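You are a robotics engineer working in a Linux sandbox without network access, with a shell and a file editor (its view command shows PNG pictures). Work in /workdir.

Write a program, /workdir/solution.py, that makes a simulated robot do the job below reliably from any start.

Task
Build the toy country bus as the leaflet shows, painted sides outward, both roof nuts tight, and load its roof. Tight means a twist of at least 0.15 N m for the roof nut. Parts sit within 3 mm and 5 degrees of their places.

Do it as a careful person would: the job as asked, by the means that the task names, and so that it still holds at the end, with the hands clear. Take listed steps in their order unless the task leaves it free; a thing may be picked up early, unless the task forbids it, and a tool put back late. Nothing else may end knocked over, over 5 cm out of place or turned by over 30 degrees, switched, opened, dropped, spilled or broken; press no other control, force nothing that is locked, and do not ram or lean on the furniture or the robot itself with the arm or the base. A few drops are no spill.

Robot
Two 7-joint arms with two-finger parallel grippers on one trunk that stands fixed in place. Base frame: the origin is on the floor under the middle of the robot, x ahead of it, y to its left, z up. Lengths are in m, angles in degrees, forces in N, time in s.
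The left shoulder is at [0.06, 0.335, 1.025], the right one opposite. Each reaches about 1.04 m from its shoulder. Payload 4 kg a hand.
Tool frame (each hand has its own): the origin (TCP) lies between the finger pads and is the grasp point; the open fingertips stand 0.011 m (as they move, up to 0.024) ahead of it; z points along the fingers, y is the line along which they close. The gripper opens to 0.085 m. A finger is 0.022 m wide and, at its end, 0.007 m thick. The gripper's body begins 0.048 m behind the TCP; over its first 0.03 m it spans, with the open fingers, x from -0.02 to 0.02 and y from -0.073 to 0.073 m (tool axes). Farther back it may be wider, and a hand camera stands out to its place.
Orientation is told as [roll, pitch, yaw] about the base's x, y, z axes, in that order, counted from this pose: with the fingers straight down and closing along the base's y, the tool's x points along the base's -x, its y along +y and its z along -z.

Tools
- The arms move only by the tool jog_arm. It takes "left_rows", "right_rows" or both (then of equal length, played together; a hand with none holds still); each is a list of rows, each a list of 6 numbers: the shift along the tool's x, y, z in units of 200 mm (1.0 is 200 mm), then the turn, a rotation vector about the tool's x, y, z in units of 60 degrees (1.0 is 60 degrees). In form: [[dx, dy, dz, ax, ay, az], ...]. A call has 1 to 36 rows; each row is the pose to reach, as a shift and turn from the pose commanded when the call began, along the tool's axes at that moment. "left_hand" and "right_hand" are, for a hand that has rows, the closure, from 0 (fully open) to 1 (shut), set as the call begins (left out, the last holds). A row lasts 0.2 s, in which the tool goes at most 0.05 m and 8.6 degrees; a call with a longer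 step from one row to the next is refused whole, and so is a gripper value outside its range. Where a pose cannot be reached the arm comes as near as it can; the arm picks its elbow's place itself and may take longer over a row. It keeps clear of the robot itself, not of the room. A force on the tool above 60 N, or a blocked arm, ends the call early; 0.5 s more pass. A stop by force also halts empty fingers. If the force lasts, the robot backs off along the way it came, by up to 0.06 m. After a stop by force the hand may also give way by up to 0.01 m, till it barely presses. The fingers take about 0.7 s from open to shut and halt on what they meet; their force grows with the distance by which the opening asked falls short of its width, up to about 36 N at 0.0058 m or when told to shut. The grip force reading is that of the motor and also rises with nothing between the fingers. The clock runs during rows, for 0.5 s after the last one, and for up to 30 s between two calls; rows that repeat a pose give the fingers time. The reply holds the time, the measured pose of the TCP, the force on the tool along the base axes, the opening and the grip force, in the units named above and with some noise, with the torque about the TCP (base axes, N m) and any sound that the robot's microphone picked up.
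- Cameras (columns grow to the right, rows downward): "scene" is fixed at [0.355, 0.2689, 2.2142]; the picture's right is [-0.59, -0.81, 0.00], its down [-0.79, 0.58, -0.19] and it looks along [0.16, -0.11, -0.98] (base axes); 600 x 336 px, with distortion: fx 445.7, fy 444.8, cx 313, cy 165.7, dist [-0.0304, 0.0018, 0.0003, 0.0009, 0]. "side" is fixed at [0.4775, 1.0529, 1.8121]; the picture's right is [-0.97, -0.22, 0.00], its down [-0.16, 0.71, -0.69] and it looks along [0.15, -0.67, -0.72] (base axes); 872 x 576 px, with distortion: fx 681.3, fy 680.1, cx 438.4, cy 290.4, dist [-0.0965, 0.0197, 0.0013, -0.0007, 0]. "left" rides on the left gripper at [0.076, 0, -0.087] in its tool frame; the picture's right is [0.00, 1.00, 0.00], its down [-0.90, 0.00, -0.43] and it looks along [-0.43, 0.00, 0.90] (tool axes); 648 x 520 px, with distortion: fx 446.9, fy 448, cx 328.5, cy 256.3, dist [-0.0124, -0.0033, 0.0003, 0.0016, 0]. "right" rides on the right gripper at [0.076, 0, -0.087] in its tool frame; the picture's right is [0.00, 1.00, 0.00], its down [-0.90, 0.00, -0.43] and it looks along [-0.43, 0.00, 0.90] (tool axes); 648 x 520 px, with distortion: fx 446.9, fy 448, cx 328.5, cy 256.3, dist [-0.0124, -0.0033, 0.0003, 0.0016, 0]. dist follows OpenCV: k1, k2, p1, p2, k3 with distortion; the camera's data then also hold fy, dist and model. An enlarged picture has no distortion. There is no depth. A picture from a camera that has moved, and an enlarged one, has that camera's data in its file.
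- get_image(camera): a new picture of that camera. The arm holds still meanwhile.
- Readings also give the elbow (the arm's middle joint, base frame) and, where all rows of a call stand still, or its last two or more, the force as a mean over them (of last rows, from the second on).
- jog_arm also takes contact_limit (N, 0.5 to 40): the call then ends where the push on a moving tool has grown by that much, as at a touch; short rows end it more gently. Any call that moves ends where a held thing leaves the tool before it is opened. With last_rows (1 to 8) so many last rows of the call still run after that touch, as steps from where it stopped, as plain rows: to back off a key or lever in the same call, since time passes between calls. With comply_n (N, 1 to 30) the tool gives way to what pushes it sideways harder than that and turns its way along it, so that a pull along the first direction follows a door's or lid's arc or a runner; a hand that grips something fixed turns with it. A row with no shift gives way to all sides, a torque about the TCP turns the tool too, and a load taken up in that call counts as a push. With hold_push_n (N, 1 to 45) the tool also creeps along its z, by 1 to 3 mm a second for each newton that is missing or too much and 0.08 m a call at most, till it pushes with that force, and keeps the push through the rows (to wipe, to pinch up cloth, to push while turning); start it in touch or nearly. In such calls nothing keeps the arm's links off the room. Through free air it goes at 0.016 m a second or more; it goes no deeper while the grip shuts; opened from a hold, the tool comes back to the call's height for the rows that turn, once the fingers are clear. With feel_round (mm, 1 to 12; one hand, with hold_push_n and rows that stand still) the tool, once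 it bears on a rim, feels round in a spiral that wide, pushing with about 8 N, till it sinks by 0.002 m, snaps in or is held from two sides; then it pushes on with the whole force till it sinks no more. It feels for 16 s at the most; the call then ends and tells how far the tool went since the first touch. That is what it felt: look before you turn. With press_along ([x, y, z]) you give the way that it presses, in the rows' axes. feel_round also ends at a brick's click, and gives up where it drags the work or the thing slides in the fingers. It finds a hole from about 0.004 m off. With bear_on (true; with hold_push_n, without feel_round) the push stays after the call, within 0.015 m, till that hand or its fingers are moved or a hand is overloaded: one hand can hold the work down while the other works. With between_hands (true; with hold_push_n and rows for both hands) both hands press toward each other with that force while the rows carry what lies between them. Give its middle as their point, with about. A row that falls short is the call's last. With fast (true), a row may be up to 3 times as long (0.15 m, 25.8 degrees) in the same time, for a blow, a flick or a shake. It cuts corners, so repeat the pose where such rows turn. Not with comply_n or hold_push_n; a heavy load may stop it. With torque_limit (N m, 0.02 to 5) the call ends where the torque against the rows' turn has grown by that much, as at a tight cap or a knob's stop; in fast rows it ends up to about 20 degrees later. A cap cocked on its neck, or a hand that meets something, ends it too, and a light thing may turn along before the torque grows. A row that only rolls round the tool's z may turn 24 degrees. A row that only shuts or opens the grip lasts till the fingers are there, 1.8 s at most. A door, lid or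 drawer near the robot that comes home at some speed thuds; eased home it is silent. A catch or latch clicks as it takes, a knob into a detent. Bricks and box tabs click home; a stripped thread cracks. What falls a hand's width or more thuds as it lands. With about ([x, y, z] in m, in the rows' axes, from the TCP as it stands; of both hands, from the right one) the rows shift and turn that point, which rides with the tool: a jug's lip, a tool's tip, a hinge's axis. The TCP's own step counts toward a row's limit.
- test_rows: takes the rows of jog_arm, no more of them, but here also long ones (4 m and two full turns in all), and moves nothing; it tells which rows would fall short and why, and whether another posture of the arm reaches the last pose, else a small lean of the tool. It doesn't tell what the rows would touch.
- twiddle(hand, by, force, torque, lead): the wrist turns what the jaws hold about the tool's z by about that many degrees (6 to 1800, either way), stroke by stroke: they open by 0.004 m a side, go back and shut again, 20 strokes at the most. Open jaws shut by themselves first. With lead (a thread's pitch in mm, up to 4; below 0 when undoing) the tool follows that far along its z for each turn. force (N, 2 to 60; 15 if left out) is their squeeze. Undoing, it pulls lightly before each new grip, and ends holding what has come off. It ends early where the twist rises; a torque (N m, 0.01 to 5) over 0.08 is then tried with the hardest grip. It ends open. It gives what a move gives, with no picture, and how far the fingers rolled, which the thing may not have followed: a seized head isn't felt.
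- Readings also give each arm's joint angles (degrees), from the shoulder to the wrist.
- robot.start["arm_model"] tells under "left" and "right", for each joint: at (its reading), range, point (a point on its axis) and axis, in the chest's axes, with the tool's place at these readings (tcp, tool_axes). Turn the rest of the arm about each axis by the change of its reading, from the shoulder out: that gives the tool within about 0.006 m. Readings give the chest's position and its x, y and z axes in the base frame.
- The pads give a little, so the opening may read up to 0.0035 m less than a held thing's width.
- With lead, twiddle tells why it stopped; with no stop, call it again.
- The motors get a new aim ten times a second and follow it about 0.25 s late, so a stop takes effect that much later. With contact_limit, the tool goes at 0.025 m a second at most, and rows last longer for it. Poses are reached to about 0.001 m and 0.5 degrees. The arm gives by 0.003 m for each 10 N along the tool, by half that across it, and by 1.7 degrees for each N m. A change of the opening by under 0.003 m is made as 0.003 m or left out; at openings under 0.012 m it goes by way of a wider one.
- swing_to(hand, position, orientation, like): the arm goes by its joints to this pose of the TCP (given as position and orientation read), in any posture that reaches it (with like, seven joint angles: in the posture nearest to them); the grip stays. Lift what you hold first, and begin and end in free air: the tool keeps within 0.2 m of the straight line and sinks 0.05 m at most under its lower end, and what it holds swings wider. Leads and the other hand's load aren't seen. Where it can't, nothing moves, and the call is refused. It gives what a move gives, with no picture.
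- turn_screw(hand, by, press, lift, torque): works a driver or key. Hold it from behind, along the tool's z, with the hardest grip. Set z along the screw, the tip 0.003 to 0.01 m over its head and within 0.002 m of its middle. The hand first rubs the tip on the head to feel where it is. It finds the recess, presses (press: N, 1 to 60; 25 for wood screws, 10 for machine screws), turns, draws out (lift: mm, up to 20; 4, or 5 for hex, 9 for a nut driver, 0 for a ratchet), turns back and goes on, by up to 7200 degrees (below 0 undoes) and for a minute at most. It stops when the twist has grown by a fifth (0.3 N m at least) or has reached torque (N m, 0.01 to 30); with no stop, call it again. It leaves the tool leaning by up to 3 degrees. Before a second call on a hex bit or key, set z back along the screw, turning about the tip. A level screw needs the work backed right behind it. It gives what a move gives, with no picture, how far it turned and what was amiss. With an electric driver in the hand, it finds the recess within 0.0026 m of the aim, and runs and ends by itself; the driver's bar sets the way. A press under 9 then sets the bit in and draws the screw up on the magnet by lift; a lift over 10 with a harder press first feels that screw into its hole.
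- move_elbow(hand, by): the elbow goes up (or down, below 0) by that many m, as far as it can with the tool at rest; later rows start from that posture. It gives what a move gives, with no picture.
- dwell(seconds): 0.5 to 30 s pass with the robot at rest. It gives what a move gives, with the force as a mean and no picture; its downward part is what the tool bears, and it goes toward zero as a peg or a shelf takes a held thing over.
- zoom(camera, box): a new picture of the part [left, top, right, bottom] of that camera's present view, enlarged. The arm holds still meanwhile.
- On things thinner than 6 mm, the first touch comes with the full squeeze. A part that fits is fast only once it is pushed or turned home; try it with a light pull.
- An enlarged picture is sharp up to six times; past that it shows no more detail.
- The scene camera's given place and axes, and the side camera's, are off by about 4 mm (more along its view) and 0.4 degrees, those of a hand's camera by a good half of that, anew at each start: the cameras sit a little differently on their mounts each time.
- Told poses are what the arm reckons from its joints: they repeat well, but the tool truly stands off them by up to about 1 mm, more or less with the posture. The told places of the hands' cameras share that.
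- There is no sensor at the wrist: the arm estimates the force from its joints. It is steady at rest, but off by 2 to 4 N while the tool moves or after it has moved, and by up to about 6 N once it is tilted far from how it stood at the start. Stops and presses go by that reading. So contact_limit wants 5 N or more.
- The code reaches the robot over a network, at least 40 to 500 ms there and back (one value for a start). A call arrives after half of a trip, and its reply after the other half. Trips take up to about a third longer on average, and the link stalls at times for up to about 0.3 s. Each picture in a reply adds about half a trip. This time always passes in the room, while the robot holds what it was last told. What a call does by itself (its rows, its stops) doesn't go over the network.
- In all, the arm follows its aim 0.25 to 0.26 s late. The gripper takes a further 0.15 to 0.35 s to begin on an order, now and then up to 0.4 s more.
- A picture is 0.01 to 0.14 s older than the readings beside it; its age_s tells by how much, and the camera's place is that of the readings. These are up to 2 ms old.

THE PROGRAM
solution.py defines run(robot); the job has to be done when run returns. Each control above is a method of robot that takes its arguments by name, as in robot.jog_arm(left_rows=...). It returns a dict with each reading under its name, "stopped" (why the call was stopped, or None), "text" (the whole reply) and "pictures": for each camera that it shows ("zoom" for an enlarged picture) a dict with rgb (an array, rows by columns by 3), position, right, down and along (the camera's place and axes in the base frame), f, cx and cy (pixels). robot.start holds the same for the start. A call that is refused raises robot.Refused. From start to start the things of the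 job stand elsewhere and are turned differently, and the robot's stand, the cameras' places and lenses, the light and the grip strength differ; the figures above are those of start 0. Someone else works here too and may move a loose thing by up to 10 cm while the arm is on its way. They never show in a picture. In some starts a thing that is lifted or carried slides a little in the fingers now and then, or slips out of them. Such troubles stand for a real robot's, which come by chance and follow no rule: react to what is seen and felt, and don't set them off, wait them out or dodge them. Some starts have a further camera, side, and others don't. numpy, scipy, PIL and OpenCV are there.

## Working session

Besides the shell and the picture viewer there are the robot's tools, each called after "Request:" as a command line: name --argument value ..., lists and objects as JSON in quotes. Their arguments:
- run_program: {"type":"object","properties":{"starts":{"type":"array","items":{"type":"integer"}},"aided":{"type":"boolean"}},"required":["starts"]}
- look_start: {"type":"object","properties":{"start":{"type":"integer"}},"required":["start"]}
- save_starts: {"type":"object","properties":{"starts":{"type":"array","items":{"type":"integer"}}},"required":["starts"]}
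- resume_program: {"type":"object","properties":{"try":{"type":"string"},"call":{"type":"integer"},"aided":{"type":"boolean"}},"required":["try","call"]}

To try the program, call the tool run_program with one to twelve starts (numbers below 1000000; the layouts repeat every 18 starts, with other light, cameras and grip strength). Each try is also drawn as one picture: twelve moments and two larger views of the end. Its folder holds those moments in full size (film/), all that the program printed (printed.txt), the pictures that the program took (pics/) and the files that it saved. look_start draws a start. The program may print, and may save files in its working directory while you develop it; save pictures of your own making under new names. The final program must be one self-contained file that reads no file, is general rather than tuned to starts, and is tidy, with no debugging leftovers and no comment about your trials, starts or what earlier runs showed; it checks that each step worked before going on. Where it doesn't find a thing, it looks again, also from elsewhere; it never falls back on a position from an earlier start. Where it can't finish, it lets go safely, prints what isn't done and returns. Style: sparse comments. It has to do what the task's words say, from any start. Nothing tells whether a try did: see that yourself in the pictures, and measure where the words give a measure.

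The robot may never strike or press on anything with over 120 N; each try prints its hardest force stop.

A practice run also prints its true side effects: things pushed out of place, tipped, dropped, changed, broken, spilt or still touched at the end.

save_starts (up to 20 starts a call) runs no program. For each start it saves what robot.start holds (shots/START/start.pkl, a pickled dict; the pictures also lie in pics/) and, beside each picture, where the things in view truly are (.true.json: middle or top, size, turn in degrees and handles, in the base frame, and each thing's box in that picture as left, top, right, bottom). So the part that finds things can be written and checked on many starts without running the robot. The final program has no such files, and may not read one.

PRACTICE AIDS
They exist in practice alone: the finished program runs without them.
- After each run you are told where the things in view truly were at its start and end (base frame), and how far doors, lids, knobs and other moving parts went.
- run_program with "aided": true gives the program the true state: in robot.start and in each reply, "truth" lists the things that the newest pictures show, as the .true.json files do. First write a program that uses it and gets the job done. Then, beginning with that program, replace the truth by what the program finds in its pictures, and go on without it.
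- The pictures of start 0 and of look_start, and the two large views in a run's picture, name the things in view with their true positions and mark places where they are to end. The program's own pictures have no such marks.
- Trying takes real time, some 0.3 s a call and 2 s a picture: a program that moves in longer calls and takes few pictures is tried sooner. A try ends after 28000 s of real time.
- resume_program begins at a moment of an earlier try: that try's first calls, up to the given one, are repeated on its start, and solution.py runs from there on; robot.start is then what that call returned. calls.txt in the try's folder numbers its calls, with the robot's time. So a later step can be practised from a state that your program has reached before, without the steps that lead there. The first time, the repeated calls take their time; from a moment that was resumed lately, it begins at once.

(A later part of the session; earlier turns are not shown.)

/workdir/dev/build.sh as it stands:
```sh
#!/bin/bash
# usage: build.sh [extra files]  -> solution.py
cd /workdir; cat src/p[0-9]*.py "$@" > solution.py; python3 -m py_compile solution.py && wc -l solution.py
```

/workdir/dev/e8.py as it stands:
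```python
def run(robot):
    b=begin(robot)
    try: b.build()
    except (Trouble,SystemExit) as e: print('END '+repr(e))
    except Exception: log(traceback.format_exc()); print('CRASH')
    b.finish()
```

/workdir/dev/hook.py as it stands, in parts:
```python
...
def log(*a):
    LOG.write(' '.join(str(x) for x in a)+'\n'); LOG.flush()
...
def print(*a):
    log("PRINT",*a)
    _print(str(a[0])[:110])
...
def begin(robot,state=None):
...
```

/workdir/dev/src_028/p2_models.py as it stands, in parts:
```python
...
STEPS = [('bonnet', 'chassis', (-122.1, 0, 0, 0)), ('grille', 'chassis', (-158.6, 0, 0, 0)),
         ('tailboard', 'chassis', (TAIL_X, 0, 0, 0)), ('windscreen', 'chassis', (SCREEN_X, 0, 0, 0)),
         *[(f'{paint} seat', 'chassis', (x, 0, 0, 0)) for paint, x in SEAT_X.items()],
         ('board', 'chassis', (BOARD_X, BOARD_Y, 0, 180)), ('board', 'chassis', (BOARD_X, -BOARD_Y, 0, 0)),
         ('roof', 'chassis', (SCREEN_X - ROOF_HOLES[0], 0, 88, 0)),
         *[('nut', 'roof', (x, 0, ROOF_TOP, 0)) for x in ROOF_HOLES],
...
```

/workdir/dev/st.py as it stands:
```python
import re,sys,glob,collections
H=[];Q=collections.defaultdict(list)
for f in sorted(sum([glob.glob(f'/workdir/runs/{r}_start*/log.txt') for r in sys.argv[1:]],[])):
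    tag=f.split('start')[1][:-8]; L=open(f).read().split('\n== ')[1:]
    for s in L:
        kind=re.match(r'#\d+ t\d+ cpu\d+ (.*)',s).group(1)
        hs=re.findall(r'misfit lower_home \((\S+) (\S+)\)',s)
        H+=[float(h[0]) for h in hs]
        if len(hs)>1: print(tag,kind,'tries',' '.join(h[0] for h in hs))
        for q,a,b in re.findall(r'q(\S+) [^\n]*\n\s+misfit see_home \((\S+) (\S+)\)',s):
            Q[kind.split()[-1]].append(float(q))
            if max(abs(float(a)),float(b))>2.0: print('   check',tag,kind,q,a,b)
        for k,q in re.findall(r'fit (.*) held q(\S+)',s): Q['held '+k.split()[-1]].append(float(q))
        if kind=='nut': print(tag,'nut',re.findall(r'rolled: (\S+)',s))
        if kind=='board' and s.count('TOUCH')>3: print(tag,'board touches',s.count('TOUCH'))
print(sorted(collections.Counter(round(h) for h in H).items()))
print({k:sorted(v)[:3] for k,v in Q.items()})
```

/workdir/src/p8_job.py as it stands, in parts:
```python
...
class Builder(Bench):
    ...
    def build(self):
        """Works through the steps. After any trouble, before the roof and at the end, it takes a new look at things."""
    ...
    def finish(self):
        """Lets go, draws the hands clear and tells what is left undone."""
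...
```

View /workdir/runs/032_start328/film.png

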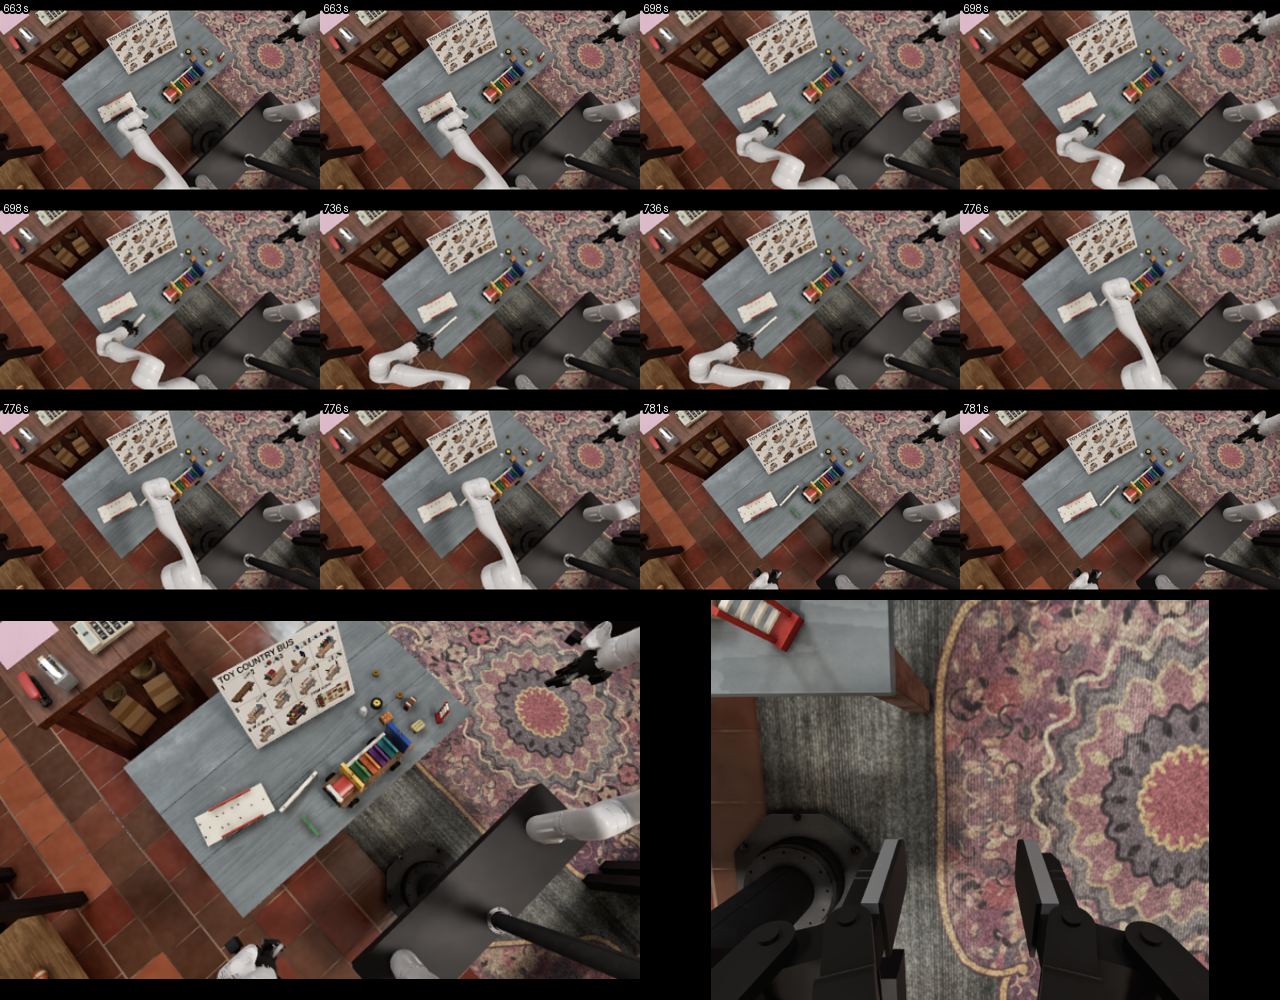

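```bash
cd /workdir/dev; L=../runs/028_start325/log.txt; n=$(grep -n "PRINT Trouble: the board does" $L | cut -d: -f1); sed -n "$((n-28)),$((n+50))p" $L | grep -v has_moved | cut -c1-230; echo ......; L=../runs/028_start326/log.txt; n=$(grep -n "PRINT Trouble: the nut" $L | cut -d: -f1); sed -n "$((n-10)),$((n+34))p" $L | grep -v has_moved | cut -c1-230
```

```text
   #352 fit chassis q0.86 (-0.3 0.7 -0.0)(-0.0 -0.0 -0.0) e359
     misfit line_up (11.2 2.0)
   #354 fit board held q0.91 (-1.4 1.0 7.2)(1.3 -0.2 -0.6) e98
   #354 fit chassis q0.89 (0.4 0.1 0.2)(-0.0 -0.0 -0.0) e333
     misfit line_up (19.8 1.8)
   #357 fit board held q0.94 (-1.5 0.3 11.6)(4.6 -0.2 -0.4) e95
   #357 fit chassis q0.88 (-0.3 0.0 -0.2)(-0.0 -0.0 -0.0) e322
     misfit line_up (24.9 1.3)
   #359 jog_arm | stopped in row 1 (left hand): TOUCH [[-0.4, -4.4, -1.0]]
   #361 fit board held q0.94 (-1.6 -0.5 12.9)(7.8 -0.2 -0.3) e97
   #361 fit chassis q0.90 (-0.1 -0.2 -0.1)(-0.0 -0.0 0.1) e347
     misfit line_up (32.9 1.8)
   #363 jog_arm | stopped in row 2 (left hand): TOUCH [[-1.4, -2.6, 0.4]]
   #365 jog_arm | stopped in row 5 (left hand): TOUCH [[-2.5, -1.1, -0.3]]
   #370 jog_arm | stopped in row 1 (left hand): TOUCH [[-0.7, -1.9, 0.6]]
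   #373 fit board held q0.84 (-0.1 -0.0 0.5)(-0.1 -0.0 -0.2) e107
   #373 fit chassis q0.89 (0.3 0.2 0.2)(-0.0 -0.0 -0.0) e403
     misfit line_up (9.3 4.3)
   #376 fit board held q0.87 (-0.2 -0.1 0.7)(-0.1 -0.0 -0.1) e109
   #376 fit chassis q0.92 (-0.0 0.1 0.1)(-0.0 -0.0 0.0) e350
     misfit line_up (9.5 1.5)
   #378 jog_arm | stopped in row 3 (left hand): TOUCH [[-0.3, -0.7, -0.8]]
   #386 fit chassis q0.89 (-1.2 -0.0 -0.4)(-0.0 -0.0 -0.3) e400
   #386 fit board q0.90 (-2.1 0.1 0.2)(-0.1 -0.1 -0.1) e99
     misfit see_home (0.3 2.3)
   #389 fit chassis q0.90 (0.4 -0.2 0.7)(-0.0 -0.0 -0.1) e689
   #389 fit board q1.00 (2.0 -0.3 4.2)(-0.3 -0.9 -0.2) e119
     misfit see_home (4.6 2.4)
PRINT Trouble: the board does not sit in its place.
== #389 t655 cpu138 review board
   #401 fit chassis q0.87 (0.1 0.3 0.1)(0.0 -0.0 0.1) e5611
 #401 REFIND board
  search board 
  free m2.03 (662.2 -42.5 809.1) (-0.00 -0.00 1.00) 90
  free m2.11 (661.9 -42.2 809.4) (0.00 -0.01 1.00) 90
   #410 fit chassis q0.86 (-0.2 0.5 -0.5)(-0.0 -0.0 -0.0) e4086
  mark not cream 0.45
  mark not cream 0.75
  hole shade 1.01
  refound (661.9 -42.2 809.4) (0.00 -0.01 1.00) 90
== #415 t746 cpu170 board
     misfit sits (8.6 3.2)
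     misfit sits (8.6 3.2)
     misfit sits (8.6 3.2)
     misfit sits (8.6 3.2)
 #415 t746 take board m1.9 right w12 o20 at (-7.5 0.0 38.5) yaw 90>90 lean (0.1 -0.3) ease 48 45 from (662.0 -42.2) to (664.2 -44.4)
   #417 fit board q0.99 (0.2 -0.2 0.0)(0.2 0.0 -0.1) e144
   #421 gripped 11.9 (0.2 0.0 0.1)(0.0 -0.1 0.0)
   #425 fit board held q0.98 (0.0 -0.0 0.1)(-0.2 0.0 -0.1) e117
   #425 fit chassis q0.90 (0.5 0.5 -0.4)(0.0 -0.0 -0.0) e539
     misfit line_up (91.1 0.9)
   #428 fit board held q0.99 (0.1 -0.0 0.0)(-0.1 0.0 -0.1) e116
   #428 fit chassis q0.85 (0.2 0.2 -0.0)(0.0 0.0 0.1) e369
     misfit line_up (11.2 0.7)
   #437 fit chassis q0.88 (-0.4 -0.0 -0.3)(0.0 -0.0 -0.0) e532
   #437 fit board q1.00 (0.0 0.1 -0.0)(-0.0 0.0 -0.1) e152
     misfit see_home (-0.0 0.2)
   #441 fit chassis q0.88 (-0.3 -0.9 0.7)(-0.0 -0.0 0.1) e775
   #441 fit board q0.99 (0.1 0.1 -0.4)(0.1 0.1 -0.1) e110
     misfit see_home (-0.3 0.2)
......
   #422 fit roof q0.95 (0.2 -0.7 -0.0)(-0.0 0.0 0.1) e441
   #422 fit nut q0.99 (0.5 -0.1 0.4)(-0.0 0.0 0.0) e29
     misfit see_home (0.4 0.5)
== #422 t833 cpu139 nut
 #422 t833 take nut m1.0 right w25 o37 at (-2.5 0.0 28.5) yaw 185>60 lean (1.4 -14.9) ease 32 34 from (832.7 -284.5) to (588.4 -365.3)
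   #425 fit nut q0.97 (0.7 -0.4 0.2)(0.0 0.0 -0.0) e22
   #429 gripped 25.9 (-0.0 0.0 0.1)(0.0 0.0 0.0)
   #433 fit nut held q0.91 (0.5 0.7 1.3)(0.1 -0.0 -0.0) e28
   #435 jog_arm | stopped in row 3 (right hand): TOUCH [[-4.1, 0.4, 4.7]]
   #438 fit nut q0.62 (2.0 3.0 0.2)(-0.0 0.0 -0.0) e23
PRINT Trouble: the nut did not stay as it was laid.
== #438 t860 cpu143 review nut
   #449 fit chassis q0.91 (0.5 0.2 0.2)(0.0 0.0 -0.3) e789
 #449 REFIND nut
  search nut 
  free m1.91 (589.0 -368.0 781.9) (0.01 -0.01 1.00) -129
  free m1.86 (589.2 -368.1 782.0) (-0.00 0.00 1.00) 19
  search nut 1.37(559.6 102.7)-5 1.35(560.6 -97.3)-4
  free m1.95 (589.0 -368.0 781.9) (-0.01 -0.01 1.00) 47
  free m1.92 (588.9 -368.0 781.0) (0.00 -0.01 1.00) 172
   #484 fit chassis q0.85 (0.4 -0.9 -0.4)(0.0 0.0 -0.0) e45
  refound (588.9 -368.0 781.0) (0.00 -0.01 1.00) 172
 #484 REFIND suitcase
  search suitcase 2.07(589.4 -350.0)66 2.07(589.4 -350.0)66 2.07(589.4 -350.0)66
  free m2.30 (589.4 -350.0 757.2) (-0.00 0.00 1.00) -114
  free m2.42 (589.1 -349.6 757.2) (-0.00 0.00 1.00) -115
   #492 fit chassis q0.87 (0.1 0.0 0.1)(-0.0 0.0 0.0) e28
  refound (589.1 -349.6 757.2) (-0.00 0.00 1.00) -115
== #492 t1023 cpu217 nut
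 #492 t1023 take nut m2.3 right w25 o37 at (0.0 0.0 26.5) yaw 172>270 lean (0.4 0.1) ease 174 96 from (588.9 -368.0) to (619.1 -148.6)
   #494 fit nut q0.98 (-0.3 0.4 0.2)(0.0 0.2 0.0) e29
   #498 gripped 25.7 (-0.0 0.0 -0.0)(0.0 -0.0 0.0)
   #502 fit nut held q0.98 (-0.0 -0.2 -0.1)(-0.1 -0.0 -0.0) e29
   #502 fit roof q0.97 (-0.8 1.1 -0.3)(0.0 0.0 0.2) e152
     misfit line_up (17.7 1.1)
   #505 fit nut held q0.98 (-0.0 -0.2 -0.1)(-0.1 -0.0 -0.0) e29
```

```bash
cd /workdir/dev; for s in 324 327 329; do echo "--- $s"; grep "PRINT\|REFIND\|refound\|free m\|take.* up " ../runs/028_start$s/log.txt | cut -c1-220; done; echo; python3 st.py 028 2>&1 | tail -40
```

```text
--- 324
PRINT Trouble: the left arm was stopped: stopped in row 3 (left hand): the held thing left the tool; the commanded pose is now the measured one.
 #105 REFIND tailboard
  free m2.34 (610.5 386.4 791.9) (0.00 0.00 1.00) -95
  free m2.28 (610.4 387.0 791.9) (0.00 -0.00 1.00) -95
  refound (610.4 387.0 791.9) (0.00 -0.00 1.00) -95
PRINT Trouble: the purple seat is not where it was.
 #268 REFIND purple seat
  free m2.55 (588.1 -217.0 764.7) (-0.00 -0.00 1.00) -116
  free m2.55 (588.4 -216.9 764.7) (-0.00 -0.00 1.00) -116
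  refound (588.4 -216.9 764.7) (-0.00 -0.00 1.00) -116
PRINT The bus is built and loaded.
--- 327
PRINT Trouble: the left arm was stopped: stopped in row 4 (left hand): the held thing left the tool; the commanded pose is now the measured one.
 #268 REFIND teal seat
  free m2.48 (604.8 -234.3 748.5) (0.86 -0.00 -0.52) 83
  free m2.54 (604.8 -233.8 748.5) (0.86 0.00 -0.52) 83
  refound (604.8 -233.8 748.5) (0.86 0.00 -0.52) 83
 #280 t471 take teal seat m1.1 right w74 o85 at (12.6 0.0 20.0) yaw 263>300 lean (-9.9 1.3) ease 149 59 from (602.1 -254.8) to (602.1 -204.7) up (0.86 0.00 -0.52)>(1.00 0.00 0.00) lean2 (18.3 10.7)
 #295 t521 take teal seat m-0.5 right w74 o85 at (7.5 0.0 27.2) yaw 301>300 lean (-34.4 -20.4) ease 154 28 from (602.3 -204.8) to (589.7 -183.3) up (1.00 0.00 0.00)>(0.00 0.00 1.00) lean2 (43.2 25.2)
PRINT Trouble: the left arm was stopped: stopped in row 4 (left hand): the held thing left the tool; the commanded pose is now the measured one.
 #333 REFIND teal seat
  free m2.50 (644.9 -176.9 764.8) (0.00 0.00 1.00) -124
  free m2.49 (645.2 -176.7 764.8) (0.00 0.00 1.00) -124
  refound (645.2 -176.7 764.8) (0.00 0.00 1.00) -124
PRINT The bus is built and loaded.
--- 329
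PRINT Trouble: the left arm was stopped: stopped in row 3 (left hand): the held thing left the tool; the commanded pose is now the measured one.
 #123 REFIND windscreen
  free m2.33 (636.1 506.2 750.0) (1.00 -0.00 0.00) -94
  free m2.21 (636.3 506.5 750.0) (1.00 -0.00 0.00) -94
  refound (636.3 506.5 750.0) (1.00 -0.00 0.00) -94
 #132 t256 take windscreen m-2.2 left w10 o18 at (20.5 -45.0 69.5) yaw 266>273 lean (-29.9 2.3) ease 83 70 from (632.3 454.6) to (590.0 452.7) up (1.00 -0.00 0.00)>(0.00 0.00 1.00) lean2 (59.9 2.8)
PRINT Trouble: the left arm was stopped: stopped in row 3 (left hand): the held thing left the tool; the commanded pose is now the measured one.
 #435 REFIND roof
  free m2.53 (747.0 435.0 751.3) (0.00 -0.00 1.00) -87
  free m2.52 (747.5 434.7 751.3) (0.00 -0.00 1.00) -87
  refound (747.5 434.7 751.3) (0.00 -0.00 1.00) -87
PRINT Trouble: the left arm was stopped: stopped in row 4 (left hand): the held thing left the tool; the commanded pose is now the measured one.
 #465 REFIND roof
  free m2.53 (735.7 434.2 751.3) (0.00 0.00 1.00) -86
  free m2.51 (736.3 433.3 751.3) (0.00 0.00 1.00) -86
  refound (736.3 433.3 751.3) (0.00 0.00 1.00) -86
PRINT Trouble: the right arm was stopped: stopped in row 2 (right hand): the held thing left the tool; the commanded pose is now the measured one.
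 #550 REFIND nut
  free m2.45 (841.6 -355.3 746.0) (0.00 -0.00 1.00) -139
  free m2.50 (841.0 -354.5 746.0) (-0.00 0.00 1.00) -33
  refound (841.0 -354.5 746.0) (-0.00 0.00 1.00) -33
PRINT The bus is built and loaded.

324 nut ['790.0', '720.0', '670.0', '2.0']
324 nut ['820.0', '720.0', '644.0', '1.0']
324 ladder tries 6.9 7.2 8.5 -0.5
   check 325 board 0.90 0.3 2.3
   check 325 board 1.00 4.6 2.4
325 board touches 12
325 nut ['940.0', '720.0', '502.0', '2.0']
325 nut []
325 nut ['820.0', '900.0', '464.0', '2.0']
326 nut ['940.0', '720.0', '516.0', '1.0']
326 nut []
326 nut ['980.0', '1030.0', '170.0', '2.0']
327 nut ['780.0', '910.0', '489.0', '1.0']
327 nut ['820.0', '900.0', '464.0', '0.0']
327 crest tries 6.9 1.3
328 windscreen tries 11.7 11.7 2.5
329 nut ['790.0', '720.0', '670.0', '2.0']
329 nut []
329 nut ['830.0', '1030.0', '324.0', '1.0']
[(0, 11), (1, 60), (2, 14), (3, 2), (4, 1), (7, 3), (8, 1), (12, 2)]
{'bonnet': [0.94, 0.96, 0.98], 'held bonnet': [0.91, 0.91, 0.93], 'grille': [0.88, 0.89, 0.89], 'held grille': [0.8, 0.85, 0.86], 'tailboard': [0.95, 0.95, 0.96], 'held tailboard': [0.85, 0.86, 0.87], 'windscreen': [0.91, 0.92, 0.94], 'held windscreen': [0.89, 0.89, 0.9], 'seat': [0.89, 0.94, 0.95], 'held board': [0.71, 0.84, 0.84], 'held seat': [0.9, 0.91, 0.91], 'board': [0.9, 0.94, 0.95], 'held sack': [0.92, 0.94, 0.95], 'roof': [0.93, 0.93, 0.93], 'held roof': [0.89, 0.9, 0.9], 'nut': [0.9, 0.93, 0.95], 'held nut': [0.91, 0.94, 0.94], 'ladder': [0.96, 0.96, 0.96], 'held ladder': [0.94, 0.94, 0.94], 'crest': [0.98, 0.99, 0.99], 'held crest': [0.89, 0.9, 0.9], 'wheel': [0.94, 0.95, 0.95], 'held wheel': [0.93, 0.94, 0.94], 'churn': [0.87, 0.9, 0.9], 'held churn': [0.88, 0.89, 0.89], 'suitcase': [0.98, 0.98, 0.98], 'held suitcase': [0.92, 0.93, 0.93], 'oranges':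 [0.92, 0.95, 0.96], 'held oranges': [0.92, 0.95, 0.95], 'sack': [0.95, 0.96, 0.96]}
```

```bash
cd /workdir/dev; cat > e15.py <<'EOF'
def run(robot):
    b=begin(robot,'/workdir/runs/028_start328/state_442.pkl')
    do=b.do_step
    def stop(k):
        if STEPS[k][0]=='nut': raise SystemExit
        do(k)
    b.do_step=stop
    try: b.build()
    except (Trouble,SystemExit) as e: print('END '+repr(e))
    except Exception: log(traceback.format_exc()); print('CRASH')
    b.finish()
EOF
./build.sh dev/hook.py dev/e15.py
```

```text
2058 solution.py
```

Request:
resume_program --try "028_start328" --call 442

```text
start 328: the program ran to its end; ended at 1405 s after 190 calls; force stops 0; side effects: none; picture: runs/033_start328/film.png
truly, at the start (base frame, m): bus chassis middle [0.731, 0.081, 0.769], turned -88.0 degrees; radiator grille middle [0.643, 0.557, 0.761], turned -103.0 degrees; bus bonnet middle [0.595, 0.199, 0.76], turned -92.0 degrees; windscreen frame middle [0.594, 0.445, 0.792], turned -107.0 degrees; bus tailboard middle [0.602, 0.392, 0.792], turned -85.0 degrees; green bus seat middle [0.581, -0.082, 0.765], turned -67.0 degrees; orange bus seat middle [0.614, -0.218, 0.765], turned -110.0 degrees; purple bus seat middle [0.582, -0.137, 0.765], turned -89.0 degrees; teal bus seat middle [0.576, -0.296, 0.765], turned -97.0 degrees; bus side board middle [0.575, 0.06, 0.751], turned -90.0 degrees; bus side board middle [0.613, 0.06, 0.751], turned -84.0 degrees; bus roof middle [0.808, 0.429, 0.751], turned -103.0 degrees; roof crest middle [0.599, 0.261, 0.751], turned -93.0 degrees; bus ladder middle [0.587, -0.358, 0.792], turned -124.0 degrees; toy coffee sack middle [0.68, -0.135, 0.755], turned -99.0 degrees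; toy orange load middle [0.715, -0.209, 0.754], turned -95.0 degrees
truly, at the end (base frame, m): bus chassis middle [0.62, -0.029, 0.769], turned -90.0 degrees; radiator grille middle [0.62, 0.136, 0.811], turned -90.0 degrees; bus bonnet middle [0.62, 0.094, 0.81], turned -90.0 degrees; windscreen frame middle [0.621, 0.054, 0.842], turned -90.0 degrees; bus tailboard middle [0.621, -0.15, 0.842], turned -90.0 degrees; green bus seat middle [0.62, 0.017, 0.815], turned -90.0 degrees; orange bus seat middle [0.62, -0.025, 0.815], turned -90.0 degrees; purple bus seat middle [0.621, -0.067, 0.815], turned -90.0 degrees; teal bus seat middle [0.621, -0.109, 0.815], turned -90.0 degrees; bus side board middle [0.665, -0.047, 0.801], turned 90.0 degrees; bus side board middle [0.575, -0.047, 0.801], turned -90.0 degrees; bus roof middle [0.62, -0.041, 0.889], turned -90.0 degrees; roof crest middle [0.599, 0.261, 0.751], turned -93.0 degrees; bus ladder middle [0.587, -0.358, 0.792], turned -124.0 degrees; toy coffee sack middle [0.614, -0.27, 0.755], turned -92.0 degrees; toy orange load middle [0.715, -0.209, 0.754], turned -95.0 degrees
Trouble: the board stands on its head.
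Trouble: the left arm was stopped: stopped in row 4 (left hand): the held thing left the tool; the commanded p
END SystemExit()
Not done. Still to be fitted: nut, nut, ladder, crest, wheel, churn, suitcase, oranges, sack.
```

```bash
cd /workdir/dev; grep -v "has_moved\|misfit\| fit " ../runs/033_start328/log.txt | cut -c1-200 | head -90
```

```text
== #442 t0 cpu1 board
 #442 t0 take board m-3.1 left w22 o34 at (5.0 -22.5 11.0) yaw 268>240 lean (-25.0 0.9) ease 117 111 from (626.2 441.7) to (634.9 444.7) up (-0.00 -1.00 0.00)>(1.00 0.00 0.00) lean2 (56.2 -32.6)
     #443 J left [18, 50, 113, 104, 119, -99, -85] elbow [0.37, 0.24, 1.29] [0.42, 0.55, 1.03] [0, 15, -180]
   #444 swing_to |  [[-1.1, 0.1, 2.3]]
   #450 gripped 22.1 (0.3 0.0 0.5)(0.0 0.1 0.0)
     #452 J left [61, 82, 76, 110, -34, 16, -58] elbow [0.27, -0.03, 1.08] [0.61, 0.43, 0.86] [0, 65, -120]
     #453 J left [61, 82, 76, 109, -34, 16, -58] elbow [0.27, -0.03, 1.07] [0.61, 0.43, 0.85] [0, 65, -120]
     #455 J left [62, 83, 75, 110, -35, 14, -58] elbow [0.27, -0.03, 1.07] [0.61, 0.43, 0.84] [0, 66, -121]
   #456 jog_arm | stopped in row 5 (left hand): TOUCH [[-2.5, 0.4, 4.7]]
     #456 J left [62, 84, 74, 110, -35, 14, -59] elbow [0.27, -0.03, 1.06] [0.61, 0.43, 0.84] [0, 66, -121]
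     #457 J left [62, 84, 74, 110, -35, 14, -59] elbow [0.27, -0.03, 1.06] [0.61, 0.43, 0.84] [0, 66, -121]
     #458 J left [66, 83, 77, 111, -34, 18, -60] elbow [0.24, -0.05, 1.07] [0.6, 0.4, 0.85] [0, 66, -120]
 #459 t980 take board m-0.8 left w12 o24 at (83.0 0.0 31.0) yaw 150>90 lean (-30.3 -51.8) ease 84 146 from (634.9 445.4) to (625.4 450.2) up (1.00 0.00 0.00)>(0.00 0.00 1.00) lean2 (30.0 -0.0)
     #460 J left [68, 73, 86, 111, -28, 23, -54] elbow [0.22, -0.04, 1.14] [0.6, 0.4, 0.95] [0, 66, -121]
   #468 gripped 12.0 (-0.3 0.0 -0.3)(0.0 0.1 0.0)
   #474 jog_arm | stopped in row 5 (left hand): TOUCH [[-3.3, 0.7, 1.9]]
     #480 J left [48, 40, 65, 114, -31, 25, -82] elbow [0.25, 0.13, 1.34] [0.55, 0.42, 0.9] [28, 15, -65]
  mark not cream 1.45
  hole shade 0.4
PRINT Trouble: the board stands on its head.
== #481 t1020 cpu27 review board
     #486 J left [69, 27, 84, 120, -12, 30, -94] elbow [0.14, 0.15, 1.4] [0.49, 0.42, 0.99] [31, 14, -64]
 #490 REFIND board
  search board 2.25(625.4 446.9)-90 2.25(625.4 447.0)-90 2.20(625.4 452.4)-90
  free m2.42 (625.4 446.9 751.0) (0.00 0.00 1.00) -90
     #495 J left [49, 46, 67, 117, -52, 22, -66] elbow [0.27, 0.1, 1.31] [0.56, 0.42, 0.87] [31, 14, -64]
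  free m2.55 (625.8 446.4 751.0) (-0.00 0.00 1.00) -90
  mark not cream 1.44
  hole shade 0.24
  refound (625.8 446.4 751.0) (-0.00 0.00 -1.00) 90
== #499 t1083 cpu60 board
 #499 t1083 take board m-1.7 left w12 o24 at (-7.5 0.0 -9.5) yaw 90>120 lean (30.0 -0.0) ease 150 103 from (625.8 446.4) to (619.9 459.7) up (-0.00 0.00 -1.00)>(-1.00 0.00 0.00) lean2 (-52.0 -30.0)
   #505 gripped 12.0 (-0.1 0.0 -0.2)(0.0 -0.1 0.0)
   #511 jog_arm | stopped in row 4 (left hand): TOUCH [[-2.6, -1.5, 1.5]]
 #514 t1136 take board m-0.9 left w12 o24 at (-85.0 0.0 26.0) yaw 120>150 lean (26.0 15.0) ease 39 68 from (620.0 459.7) to (625.4 450.2) up (-1.00 -0.00 0.00)>(0.00 0.00 1.00) lean2 (-30.0 -52.0)
   #523 gripped 12.0 (-0.4 0.0 -0.1)(0.0 -0.0 0.0)
     #525 J left [-82, 48, -50, 115, -62, 27, 134] elbow [0.1, 0.64, 1.31] [0.55, 0.49, 0.94] [-1, 60, 149]
     #526 J left [-85, 78, -55, 114, -63, 7, 158] elbow [0.09, 0.74, 1.12] [0.55, 0.49, 0.78] [-1, 60, 150]
     #528 J left [-84, 79, -54, 114, -63, 8, 158] elbow [0.09, 0.74, 1.11] [0.55, 0.49, 0.77] [0, 60, 150]
   #529 jog_arm | stopped in row 4 (left hand): TOUCH [[-1.3, -0.5, 2.2]]
     #529 J left [-85, 81, -56, 113, -56, 6, 153] elbow [0.09, 0.74, 1.1] [0.55, 0.49, 0.77] [0, 60, 150]
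     #530 J left [-85, 81, -56, 113, -56, 6, 153] elbow [0.09, 0.74, 1.1] [0.55, 0.49, 0.77] [0, 60, 150]
     #531 J left [-88, 75, -53, 115, -55, 12, 151] elbow [0.07, 0.74, 1.14] [0.53, 0.51, 0.79] [0, 60, 150]
     #533 J left [-88, 74, -53, 115, -55, 12, 150] elbow [0.07, 0.73, 1.15] [0.53, 0.51, 0.79] [0, 60, 150]
  mark not cream 0.94
  hole shade 1.01
 #537 t1176 take board m2.8 left w12 o24 at (5.0 0.0 35.5) yaw 150>90 lean (0.0 -0.0) ease 141 67 from (626.2 450.4) to (575.6 -47.1)
   #543 gripped 12.0 (-0.1 0.0 0.2)(0.0 0.3 0.0)
== #561 t1214 cpu88 review board
== #574 t1246 cpu93 roof
 #577 t1260 take roof m3.5 left w6 o18 at (-0.3 -52.6 36.5) yaw 77>90 lean (0.0 0.0) ease 20 58 from (807.0 428.0) to (618.9 -40.3)
   #584 gripped 6.7 (0.1 0.0 -0.3)(0.0 -0.2 0.0)
   #585 jog_arm | stopped in row 4 (left hand): the held thing left the tool; the commanded pose is now the measured one [[-1.8, 1.7, 0.9]]
PRINT Trouble: the left arm was stopped: stopped in row 4 (left hand): the held thing left the tool; the commanded pose is now the measured one.
== #587 t1277 cpu96 review roof
 #596 REFIND roof
  search roof 2.30(754.1 442.1)-98 2.29(754.1 442.1)-98 2.00(754.2 442.8)82
  free m2.57 (754.1 442.4 751.3) (-0.00 0.00 1.00) -98
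  free m2.55 (754.5 442.3 751.3) (-0.00 0.00 1.00) -98
  refound (754.5 442.3 751.3) (-0.00 0.00 1.00) -98
== #605 t1337 cpu134 roof
 #608 t1358 take roof m3.7 left w6 o18 at (-0.3 -52.6 36.5) yaw 262>270 lean (-0.0 -0.0) ease 70 25 from (754.5 442.0) to (619.8 -41.5)
   #615 gripped 6.7 (0.3 0.0 -0.1)(0.0 -0.2 0.0)
PRINT END SystemExit()
PRINT Not done. Still to be fitted: nut, nut, ladder, crest, wheel, churn, suitcase, oranges, sack.
```

```bash
cd /workdir/dev; export OMP_NUM_THREADS=1 OPENBLAS_NUM_THREADS=1; cat dryall.sh; ./dryall.sh >/dev/null 2>&1; grep -ci "trouble\|Traceback\|error" /tmp/all.txt; tail -5 /tmp/all.txt | cut -c1-200; ./build.sh dev/hook.py dev/e8.py
```

```text
export OMP_NUM_THREADS=1 OPENBLAS_NUM_THREADS=1; cd /workdir/dev
(python3 dry.py $1 0 1 2 3 4 5 6 7 8 > /tmp/a.txt 2>&1 & python3 dry.py $1 9 10 11 12 13 14 15 16 17 > /tmp/b.txt 2>&1; wait); cat /tmp/a.txt /tmp/b.txt | cut -c1-150 | uniq > /tmp/all.txt
0
layout 17 22
   teal seat m0.7 left w74 o85 at (10 0 44) yaw 89>92 lean (-45 1) ease 25 68 (621 -294)>(714 0)
   nut m0.1 right w25 o37 at (-5 0 28) yaw 184>90 lean (1 -20) ease 29 115 (861 -248)>(662 -376)
   nut m1.0 right w25 o37 at (-2 0 28) yaw 178>60 lean (-0 -15) ease 36 37 (828 -369)>(662 -376)
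   takes 27 29s ['bonnet', 'board', 'orange seat', 'sack', 'nut']
2053 solution.py
```

Request:
run_program --starts '[330,331,332,333,334,335]'

```text
start 330: the program ran to its end; ended at 1495 s after 638 calls; force stops 0; side effects: none; picture: runs/034_start330/film.png
truly, at the start (base frame, m): bus chassis middle [0.74, 0.067, 0.769], turned -86.0 degrees; radiator grille middle [0.604, 0.551, 0.761], turned -75.0 degrees; bus bonnet middle [0.585, 0.221, 0.76], turned -92.0 degrees; windscreen frame middle [0.618, 0.41, 0.792], turned -103.0 degrees; bus tailboard middle [0.622, 0.357, 0.792], turned -95.0 degrees; green bus seat middle [0.603, -0.082, 0.765], turned -96.0 degrees; orange bus seat middle [0.592, -0.223, 0.765], turned -62.0 degrees; purple bus seat middle [0.627, -0.159, 0.765], turned -100.0 degrees; teal bus seat middle [0.582, -0.299, 0.765], turned -86.0 degrees; bus side board middle [0.559, 0.076, 0.751], turned -81.0 degrees; bus side board middle [0.632, 0.061, 0.751], turned -90.0 degrees; bus roof middle [0.773, 0.447, 0.751], turned -95.0 degrees; roof crest middle [0.639, 0.295, 0.751], turned -116.0 degrees; bus ladder middle [0.712, -0.406, 0.792], turned -95.0 degrees; toy coffee sack middle [0.707, -0.146, 0.755], turned -90.0 degrees; toy orange load middle [0.705, -0.244, 0.754], turned -86.0 degrees
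truly, at the end (base frame, m): bus chassis middle [0.62, -0.028, 0.769], turned -89.0 degrees; radiator grille middle [0.619, 0.136, 0.811], turned -89.0 degrees; bus bonnet middle [0.619, 0.094, 0.81], turned -91.0 degrees; windscreen frame middle [0.619, 0.055, 0.842], turned -90.0 degrees; bus tailboard middle [0.622, -0.15, 0.842], turned -90.0 degrees; green bus seat middle [0.62, 0.018, 0.815], turned -90.0 degrees; orange bus seat middle [0.62, -0.024, 0.815], turned -90.0 degrees; purple bus seat middle [0.621, -0.066, 0.815], turned -89.0 degrees; teal bus seat middle [0.622, -0.108, 0.815], turned -89.0 degrees; bus side board middle [0.576, -0.047, 0.801], turned -90.0 degrees; bus side board middle [0.666, -0.046, 0.801], turned 91.0 degrees; bus roof middle [0.62, -0.04, 0.889], turned -89.0 degrees; roof crest middle [0.618, 0.082, 0.898], turned -89.0 degrees; bus ladder middle [0.648, -0.183, 0.842], turned -89.0 degrees; toy coffee sack middle [0.597, 0.006, 0.902], turned -89.0 degrees; toy orange load middle [0.642, 0.007, 0.901], turned -89.0 degrees
The bus is built and loaded.

start 331: the program ran to its end; ended at 1556 s after 671 calls; force stops 0; side effects: none; picture: runs/034_start331/film.png
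truly, at the start (base frame, m): bus chassis middle [0.767, 0.062, 0.769], turned -94.0 degrees; radiator grille middle [0.596, 0.548, 0.761], turned -104.0 degrees; bus bonnet middle [0.613, 0.217, 0.76], turned -79.0 degrees; windscreen frame middle [0.601, 0.428, 0.792], turned -80.0 degrees; bus tailboard middle [0.623, 0.345, 0.792], turned -80.0 degrees; green bus seat middle [0.624, -0.087, 0.765], turned -106.0 degrees; orange bus seat middle [0.577, -0.24, 0.765], turned -84.0 degrees; purple bus seat middle [0.587, -0.178, 0.765], turned -65.0 degrees; teal bus seat middle [0.592, -0.288, 0.765], turned -86.0 degrees; bus side board middle [0.582, 0.045, 0.751], turned -87.0 degrees; bus side board middle [0.632, 0.054, 0.751], turned -99.0 degrees; bus roof middle [0.768, 0.412, 0.751], turned -100.0 degrees; roof crest middle [0.604, 0.294, 0.751], turned -71.0 degrees; bus ladder middle [0.6, -0.356, 0.792], turned -104.0 degrees; toy coffee sack middle [0.681, -0.158, 0.755], turned -88.0 degrees; toy orange load middle [0.692, -0.235, 0.754], turned -98.0 degrees
truly, at the end (base frame, m): bus chassis middle [0.619, -0.027, 0.769], turned -90.0 degrees; radiator grille middle [0.619, 0.137, 0.811], turned -90.0 degrees; bus bonnet middle [0.619, 0.095, 0.81], turned -91.0 degrees; windscreen frame middle [0.618, 0.056, 0.842], turned -90.0 degrees; bus tailboard middle [0.619, -0.148, 0.842], turned -90.0 degrees; green bus seat middle [0.619, 0.019, 0.815], turned -90.0 degrees; orange bus seat middle [0.618, -0.023, 0.815], turned -90.0 degrees; purple bus seat middle [0.619, -0.065, 0.815], turned -90.0 degrees; teal bus seat middle [0.619, -0.107, 0.815], turned -90.0 degrees; bus side board middle [0.574, -0.046, 0.801], turned -90.0 degrees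; bus side board middle [0.664, -0.045, 0.801], turned 90.0 degrees; bus roof middle [0.619, -0.038, 0.889], turned -89.0 degrees; roof crest middle [0.617, 0.083, 0.898], turned -90.0 degrees; bus ladder middle [0.645, -0.182, 0.842], turned -90.0 degrees; toy coffee sack middle [0.596, 0.007, 0.902], turned -89.0 degrees; toy orange load middle [0.641, 0.008, 0.901], turned -89.0 degrees
The bus is built and loaded.

start 332: the program ran to its end; ended at 1279 s after 634 calls; force stops 0; side effects: none; picture: runs/034_start332/film.png
truly, at the start (base frame, m): bus chassis middle [0.75, 0.08, 0.769], turned -95.0 degrees; radiator grille middle [0.667, 0.502, 0.761], turned -108.0 degrees; bus bonnet middle [0.609, 0.213, 0.76], turned -96.0 degrees; windscreen frame middle [0.654, 0.433, 0.792], turned -106.0 degrees; bus tailboard middle [0.675, 0.364, 0.792], turned -89.0 degrees; green bus seat middle [0.578, -0.1, 0.765], turned -83.0 degrees; orange bus seat middle [0.606, -0.225, 0.765], turned -81.0 degrees; purple bus seat middle [0.627, -0.167, 0.765], turned -92.0 degrees; teal bus seat middle [0.577, -0.284, 0.765], turned -94.0 degrees; bus side board middle [0.594, 0.04, 0.751], turned -90.0 degrees; bus side board middle [0.632, 0.067, 0.751], turned -93.0 degrees; bus roof middle [0.814, 0.412, 0.751], turned -84.0 degrees; roof crest middle [0.661, 0.285, 0.751], turned -99.0 degrees; bus ladder middle [0.585, -0.374, 0.792], turned -81.0 degrees; toy coffee sack middle [0.707, -0.154, 0.755], turned -92.0 degrees; toy orange load middle [0.703, -0.289, 0.754], turned -106.0 degrees
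truly, at the end (base frame, m): bus chassis middle [0.622, -0.025, 0.769], turned -89.0 degrees; radiator grille middle [0.62, 0.139, 0.811], turned -89.0 degrees; bus bonnet middle [0.621, 0.097, 0.81], turned -91.0 degrees; windscreen frame middle [0.621, 0.058, 0.842], turned -90.0 degrees; bus tailboard middle [0.623, -0.147, 0.842], turned -90.0 degrees; green bus seat middle [0.622, 0.021, 0.815], turned -90.0 degrees; orange bus seat middle [0.621, -0.021, 0.815], turned -89.0 degrees; purple bus seat middle [0.622, -0.063, 0.815], turned -89.0 degrees; teal bus seat middle [0.623, -0.105, 0.815], turned -90.0 degrees; bus side board middle [0.577, -0.044, 0.801], turned -89.0 degrees; bus side board middle [0.667, -0.043, 0.801], turned 91.0 degrees; bus roof middle [0.622, -0.036, 0.889], turned -89.0 degrees; roof crest middle [0.62, 0.085, 0.898], turned -89.0 degrees; bus ladder middle [0.649, -0.18, 0.842], turned -90.0 degrees; toy coffee sack middle [0.6, 0.009, 0.902], turned -89.0 degrees; toy orange load middle [0.643, 0.01, 0.901], turned -89.0 degrees
The bus is built and loaded.

start 333: the program ran to its end; ended at 1496 s after 672 calls; force stops 0; side effects: none; picture: runs/034_start333/film.png
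truly, at the start (base frame, m): bus chassis middle [0.736, 0.064, 0.769], turned -86.0 degrees; radiator grille middle [0.59, 0.526, 0.761], turned -98.0 degrees; bus bonnet middle [0.587, 0.212, 0.76], turned -107.0 degrees; windscreen frame middle [0.588, 0.459, 0.792], turned -86.0 degrees; bus tailboard middle [0.592, 0.388, 0.792], turned -96.0 degrees; green bus seat middle [0.599, -0.091, 0.765], turned -91.0 degrees; orange bus seat middle [0.619, -0.219, 0.765], turned -105.0 degrees; purple bus seat middle [0.589, -0.149, 0.765], turned -60.0 degrees; teal bus seat middle [0.625, -0.298, 0.765], turned -85.0 degrees; bus side board middle [0.566, 0.061, 0.751], turned -86.0 degrees; bus side board middle [0.625, 0.052, 0.751], turned -92.0 degrees; bus roof middle [0.763, 0.409, 0.751], turned -79.0 degrees; roof crest middle [0.591, 0.336, 0.751], turned -87.0 degrees; bus ladder middle [0.598, -0.386, 0.792], turned -69.0 degrees; toy coffee sack middle [0.716, -0.153, 0.755], turned -98.0 degrees; toy orange load middle [0.703, -0.249, 0.754], turned -93.0 degrees
truly, at the end (base frame, m): bus chassis middle [0.62, -0.026, 0.769], turned -90.0 degrees; radiator grille middle [0.619, 0.139, 0.811], turned -90.0 degrees; bus bonnet middle [0.619, 0.097, 0.81], turned -91.0 degrees; windscreen frame middle [0.62, 0.057, 0.842], turned -90.0 degrees; bus tailboard middle [0.621, -0.148, 0.842], turned -91.0 degrees; green bus seat middle [0.62, 0.02, 0.815], turned -90.0 degrees; orange bus seat middle [0.62, -0.022, 0.815], turned -90.0 degrees; purple bus seat middle [0.62, -0.064, 0.815], turned -90.0 degrees; teal bus seat middle [0.62, -0.106, 0.815], turned -90.0 degrees; bus side board middle [0.665, -0.044, 0.801], turned 90.0 degrees; bus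 side board middle [0.575, -0.045, 0.801], turned -90.0 degrees; bus roof middle [0.621, -0.037, 0.889], turned -90.0 degrees; roof crest middle [0.62, 0.084, 0.898], turned -90.0 degrees; bus ladder middle [0.647, -0.181, 0.842], turned -90.0 degrees; toy coffee sack middle [0.599, 0.008, 0.902], turned -90.0 degrees; toy orange load middle [0.643, 0.008, 0.901], turned -90.0 degrees
Trouble: the suitcase is not where it was.
The bus is built and loaded.

start 334: the program ran to its end; ended at 1345 s after 634 calls; force stops 0; side effects: none; picture: runs/034_start334/film.png
truly, at the start (base frame, m): bus chassis middle [0.738, 0.086, 0.769], turned -94.0 degrees; radiator grille middle [0.604, 0.54, 0.761], turned -98.0 degrees; bus bonnet middle [0.599, 0.233, 0.76], turned -98.0 degrees; windscreen frame middle [0.609, 0.453, 0.792], turned -81.0 degrees; bus tailboard middle [0.606, 0.387, 0.792], turned -96.0 degrees; green bus seat middle [0.591, -0.095, 0.765], turned -90.0 degrees; orange bus seat middle [0.61, -0.215, 0.765], turned -98.0 degrees; purple bus seat middle [0.619, -0.149, 0.765], turned -94.0 degrees; teal bus seat middle [0.582, -0.271, 0.765], turned -103.0 degrees; bus side board middle [0.566, 0.047, 0.751], turned -92.0 degrees; bus side board middle [0.622, 0.034, 0.751], turned -97.0 degrees; bus roof middle [0.752, 0.413, 0.751], turned -91.0 degrees; roof crest middle [0.615, 0.327, 0.751], turned -113.0 degrees; bus ladder middle [0.655, -0.39, 0.792], turned -117.0 degrees; toy coffee sack middle [0.705, -0.133, 0.755], turned -62.0 degrees; toy orange load middle [0.708, -0.219, 0.754], turned -102.0 degrees
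truly, at the end (base frame, m): bus chassis middle [0.623, -0.024, 0.769], turned -90.0 degrees; radiator grille middle [0.622, 0.14, 0.811], turned -90.0 degrees; bus bonnet middle [0.622, 0.099, 0.81], turned -90.0 degrees; windscreen frame middle [0.622, 0.058, 0.842], turned -90.0 degrees; bus tailboard middle [0.624, -0.145, 0.842], turned -90.0 degrees; green bus seat middle [0.623, 0.022, 0.815], turned -90.0 degrees; orange bus seat middle [0.622, -0.02, 0.815], turned -90.0 degrees; purple bus seat middle [0.623, -0.062, 0.815], turned -90.0 degrees; teal bus seat middle [0.623, -0.104, 0.815], turned -90.0 degrees; bus side board middle [0.668, -0.042, 0.801], turned 90.0 degrees; bus side board middle [0.578, -0.043, 0.801], turned -90.0 degrees; bus roof middle [0.623, -0.035, 0.889], turned -89.0 degrees; roof crest middle [0.621, 0.086, 0.898], turned -89.0 degrees; bus ladder middle [0.65, -0.179, 0.842], turned -89.0 degrees; toy coffee sack middle [0.6, 0.01, 0.902], turned -89.0 degrees; toy orange load middle [0.644, 0.01, 0.901], turned -89.0 degrees
The bus is built and loaded.

start 335: the program ran to its end; ended at 1415 s after 638 calls; force stops 0; side effects: none; picture: runs/034_start335/film.png
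truly, at the start (base frame, m): bus chassis middle [0.755, 0.089, 0.769], turned -91.0 degrees; radiator grille middle [0.606, 0.548, 0.761], turned -98.0 degrees; bus bonnet middle [0.634, 0.206, 0.76], turned -82.0 degrees; windscreen frame middle [0.597, 0.443, 0.792], turned -90.0 degrees; bus tailboard middle [0.622, 0.4, 0.792], turned -86.0 degrees; green bus seat middle [0.599, -0.09, 0.765], turned -75.0 degrees; orange bus seat middle [0.593, -0.232, 0.765], turned -93.0 degrees; purple bus seat middle [0.598, -0.174, 0.765], turned -94.0 degrees; teal bus seat middle [0.584, -0.295, 0.765], turned -102.0 degrees; bus side board middle [0.551, 0.119, 0.751], turned -90.0 degrees; bus side board middle [0.599, 0.053, 0.751], turned -85.0 degrees; bus roof middle [0.759, 0.439, 0.751], turned -86.0 degrees; roof crest middle [0.623, 0.293, 0.751], turned -115.0 degrees; bus ladder middle [0.609, -0.378, 0.792], turned -74.0 degrees; toy coffee sack middle [0.694, -0.174, 0.755], turned -79.0 degrees; toy orange load middle [0.692, -0.277, 0.754], turned -91.0 degrees
truly, at the end (base frame, m): bus chassis middle [0.621, -0.028, 0.769], turned -90.0 degrees; radiator grille middle [0.621, 0.137, 0.811], turned -90.0 degrees; bus bonnet middle [0.621, 0.095, 0.81], turned -91.0 degrees; windscreen frame middle [0.62, 0.055, 0.842], turned -90.0 degrees; bus tailboard middle [0.622, -0.149, 0.842], turned -91.0 degrees; green bus seat middle [0.621, 0.018, 0.815], turned -90.0 degrees; orange bus seat middle [0.621, -0.024, 0.815], turned -90.0 degrees; purple bus seat middle [0.621, -0.066, 0.815], turned -90.0 degrees; teal bus seat middle [0.621, -0.107, 0.815], turned -90.0 degrees; bus side board middle [0.576, -0.046, 0.801], turned -90.0 degrees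; bus side board middle [0.666, -0.046, 0.801], turned 90.0 degrees; bus roof middle [0.621, -0.039, 0.889], turned -89.0 degrees; roof crest middle [0.62, 0.082, 0.898], turned -90.0 degrees; bus ladder middle [0.647, -0.183, 0.842], turned -90.0 degrees; toy coffee sack middle [0.599, 0.006, 0.902], turned -90.0 degrees; toy orange load middle [0.643, 0.006, 0.901], turned -89.0 degrees
The bus is built and loaded.
```

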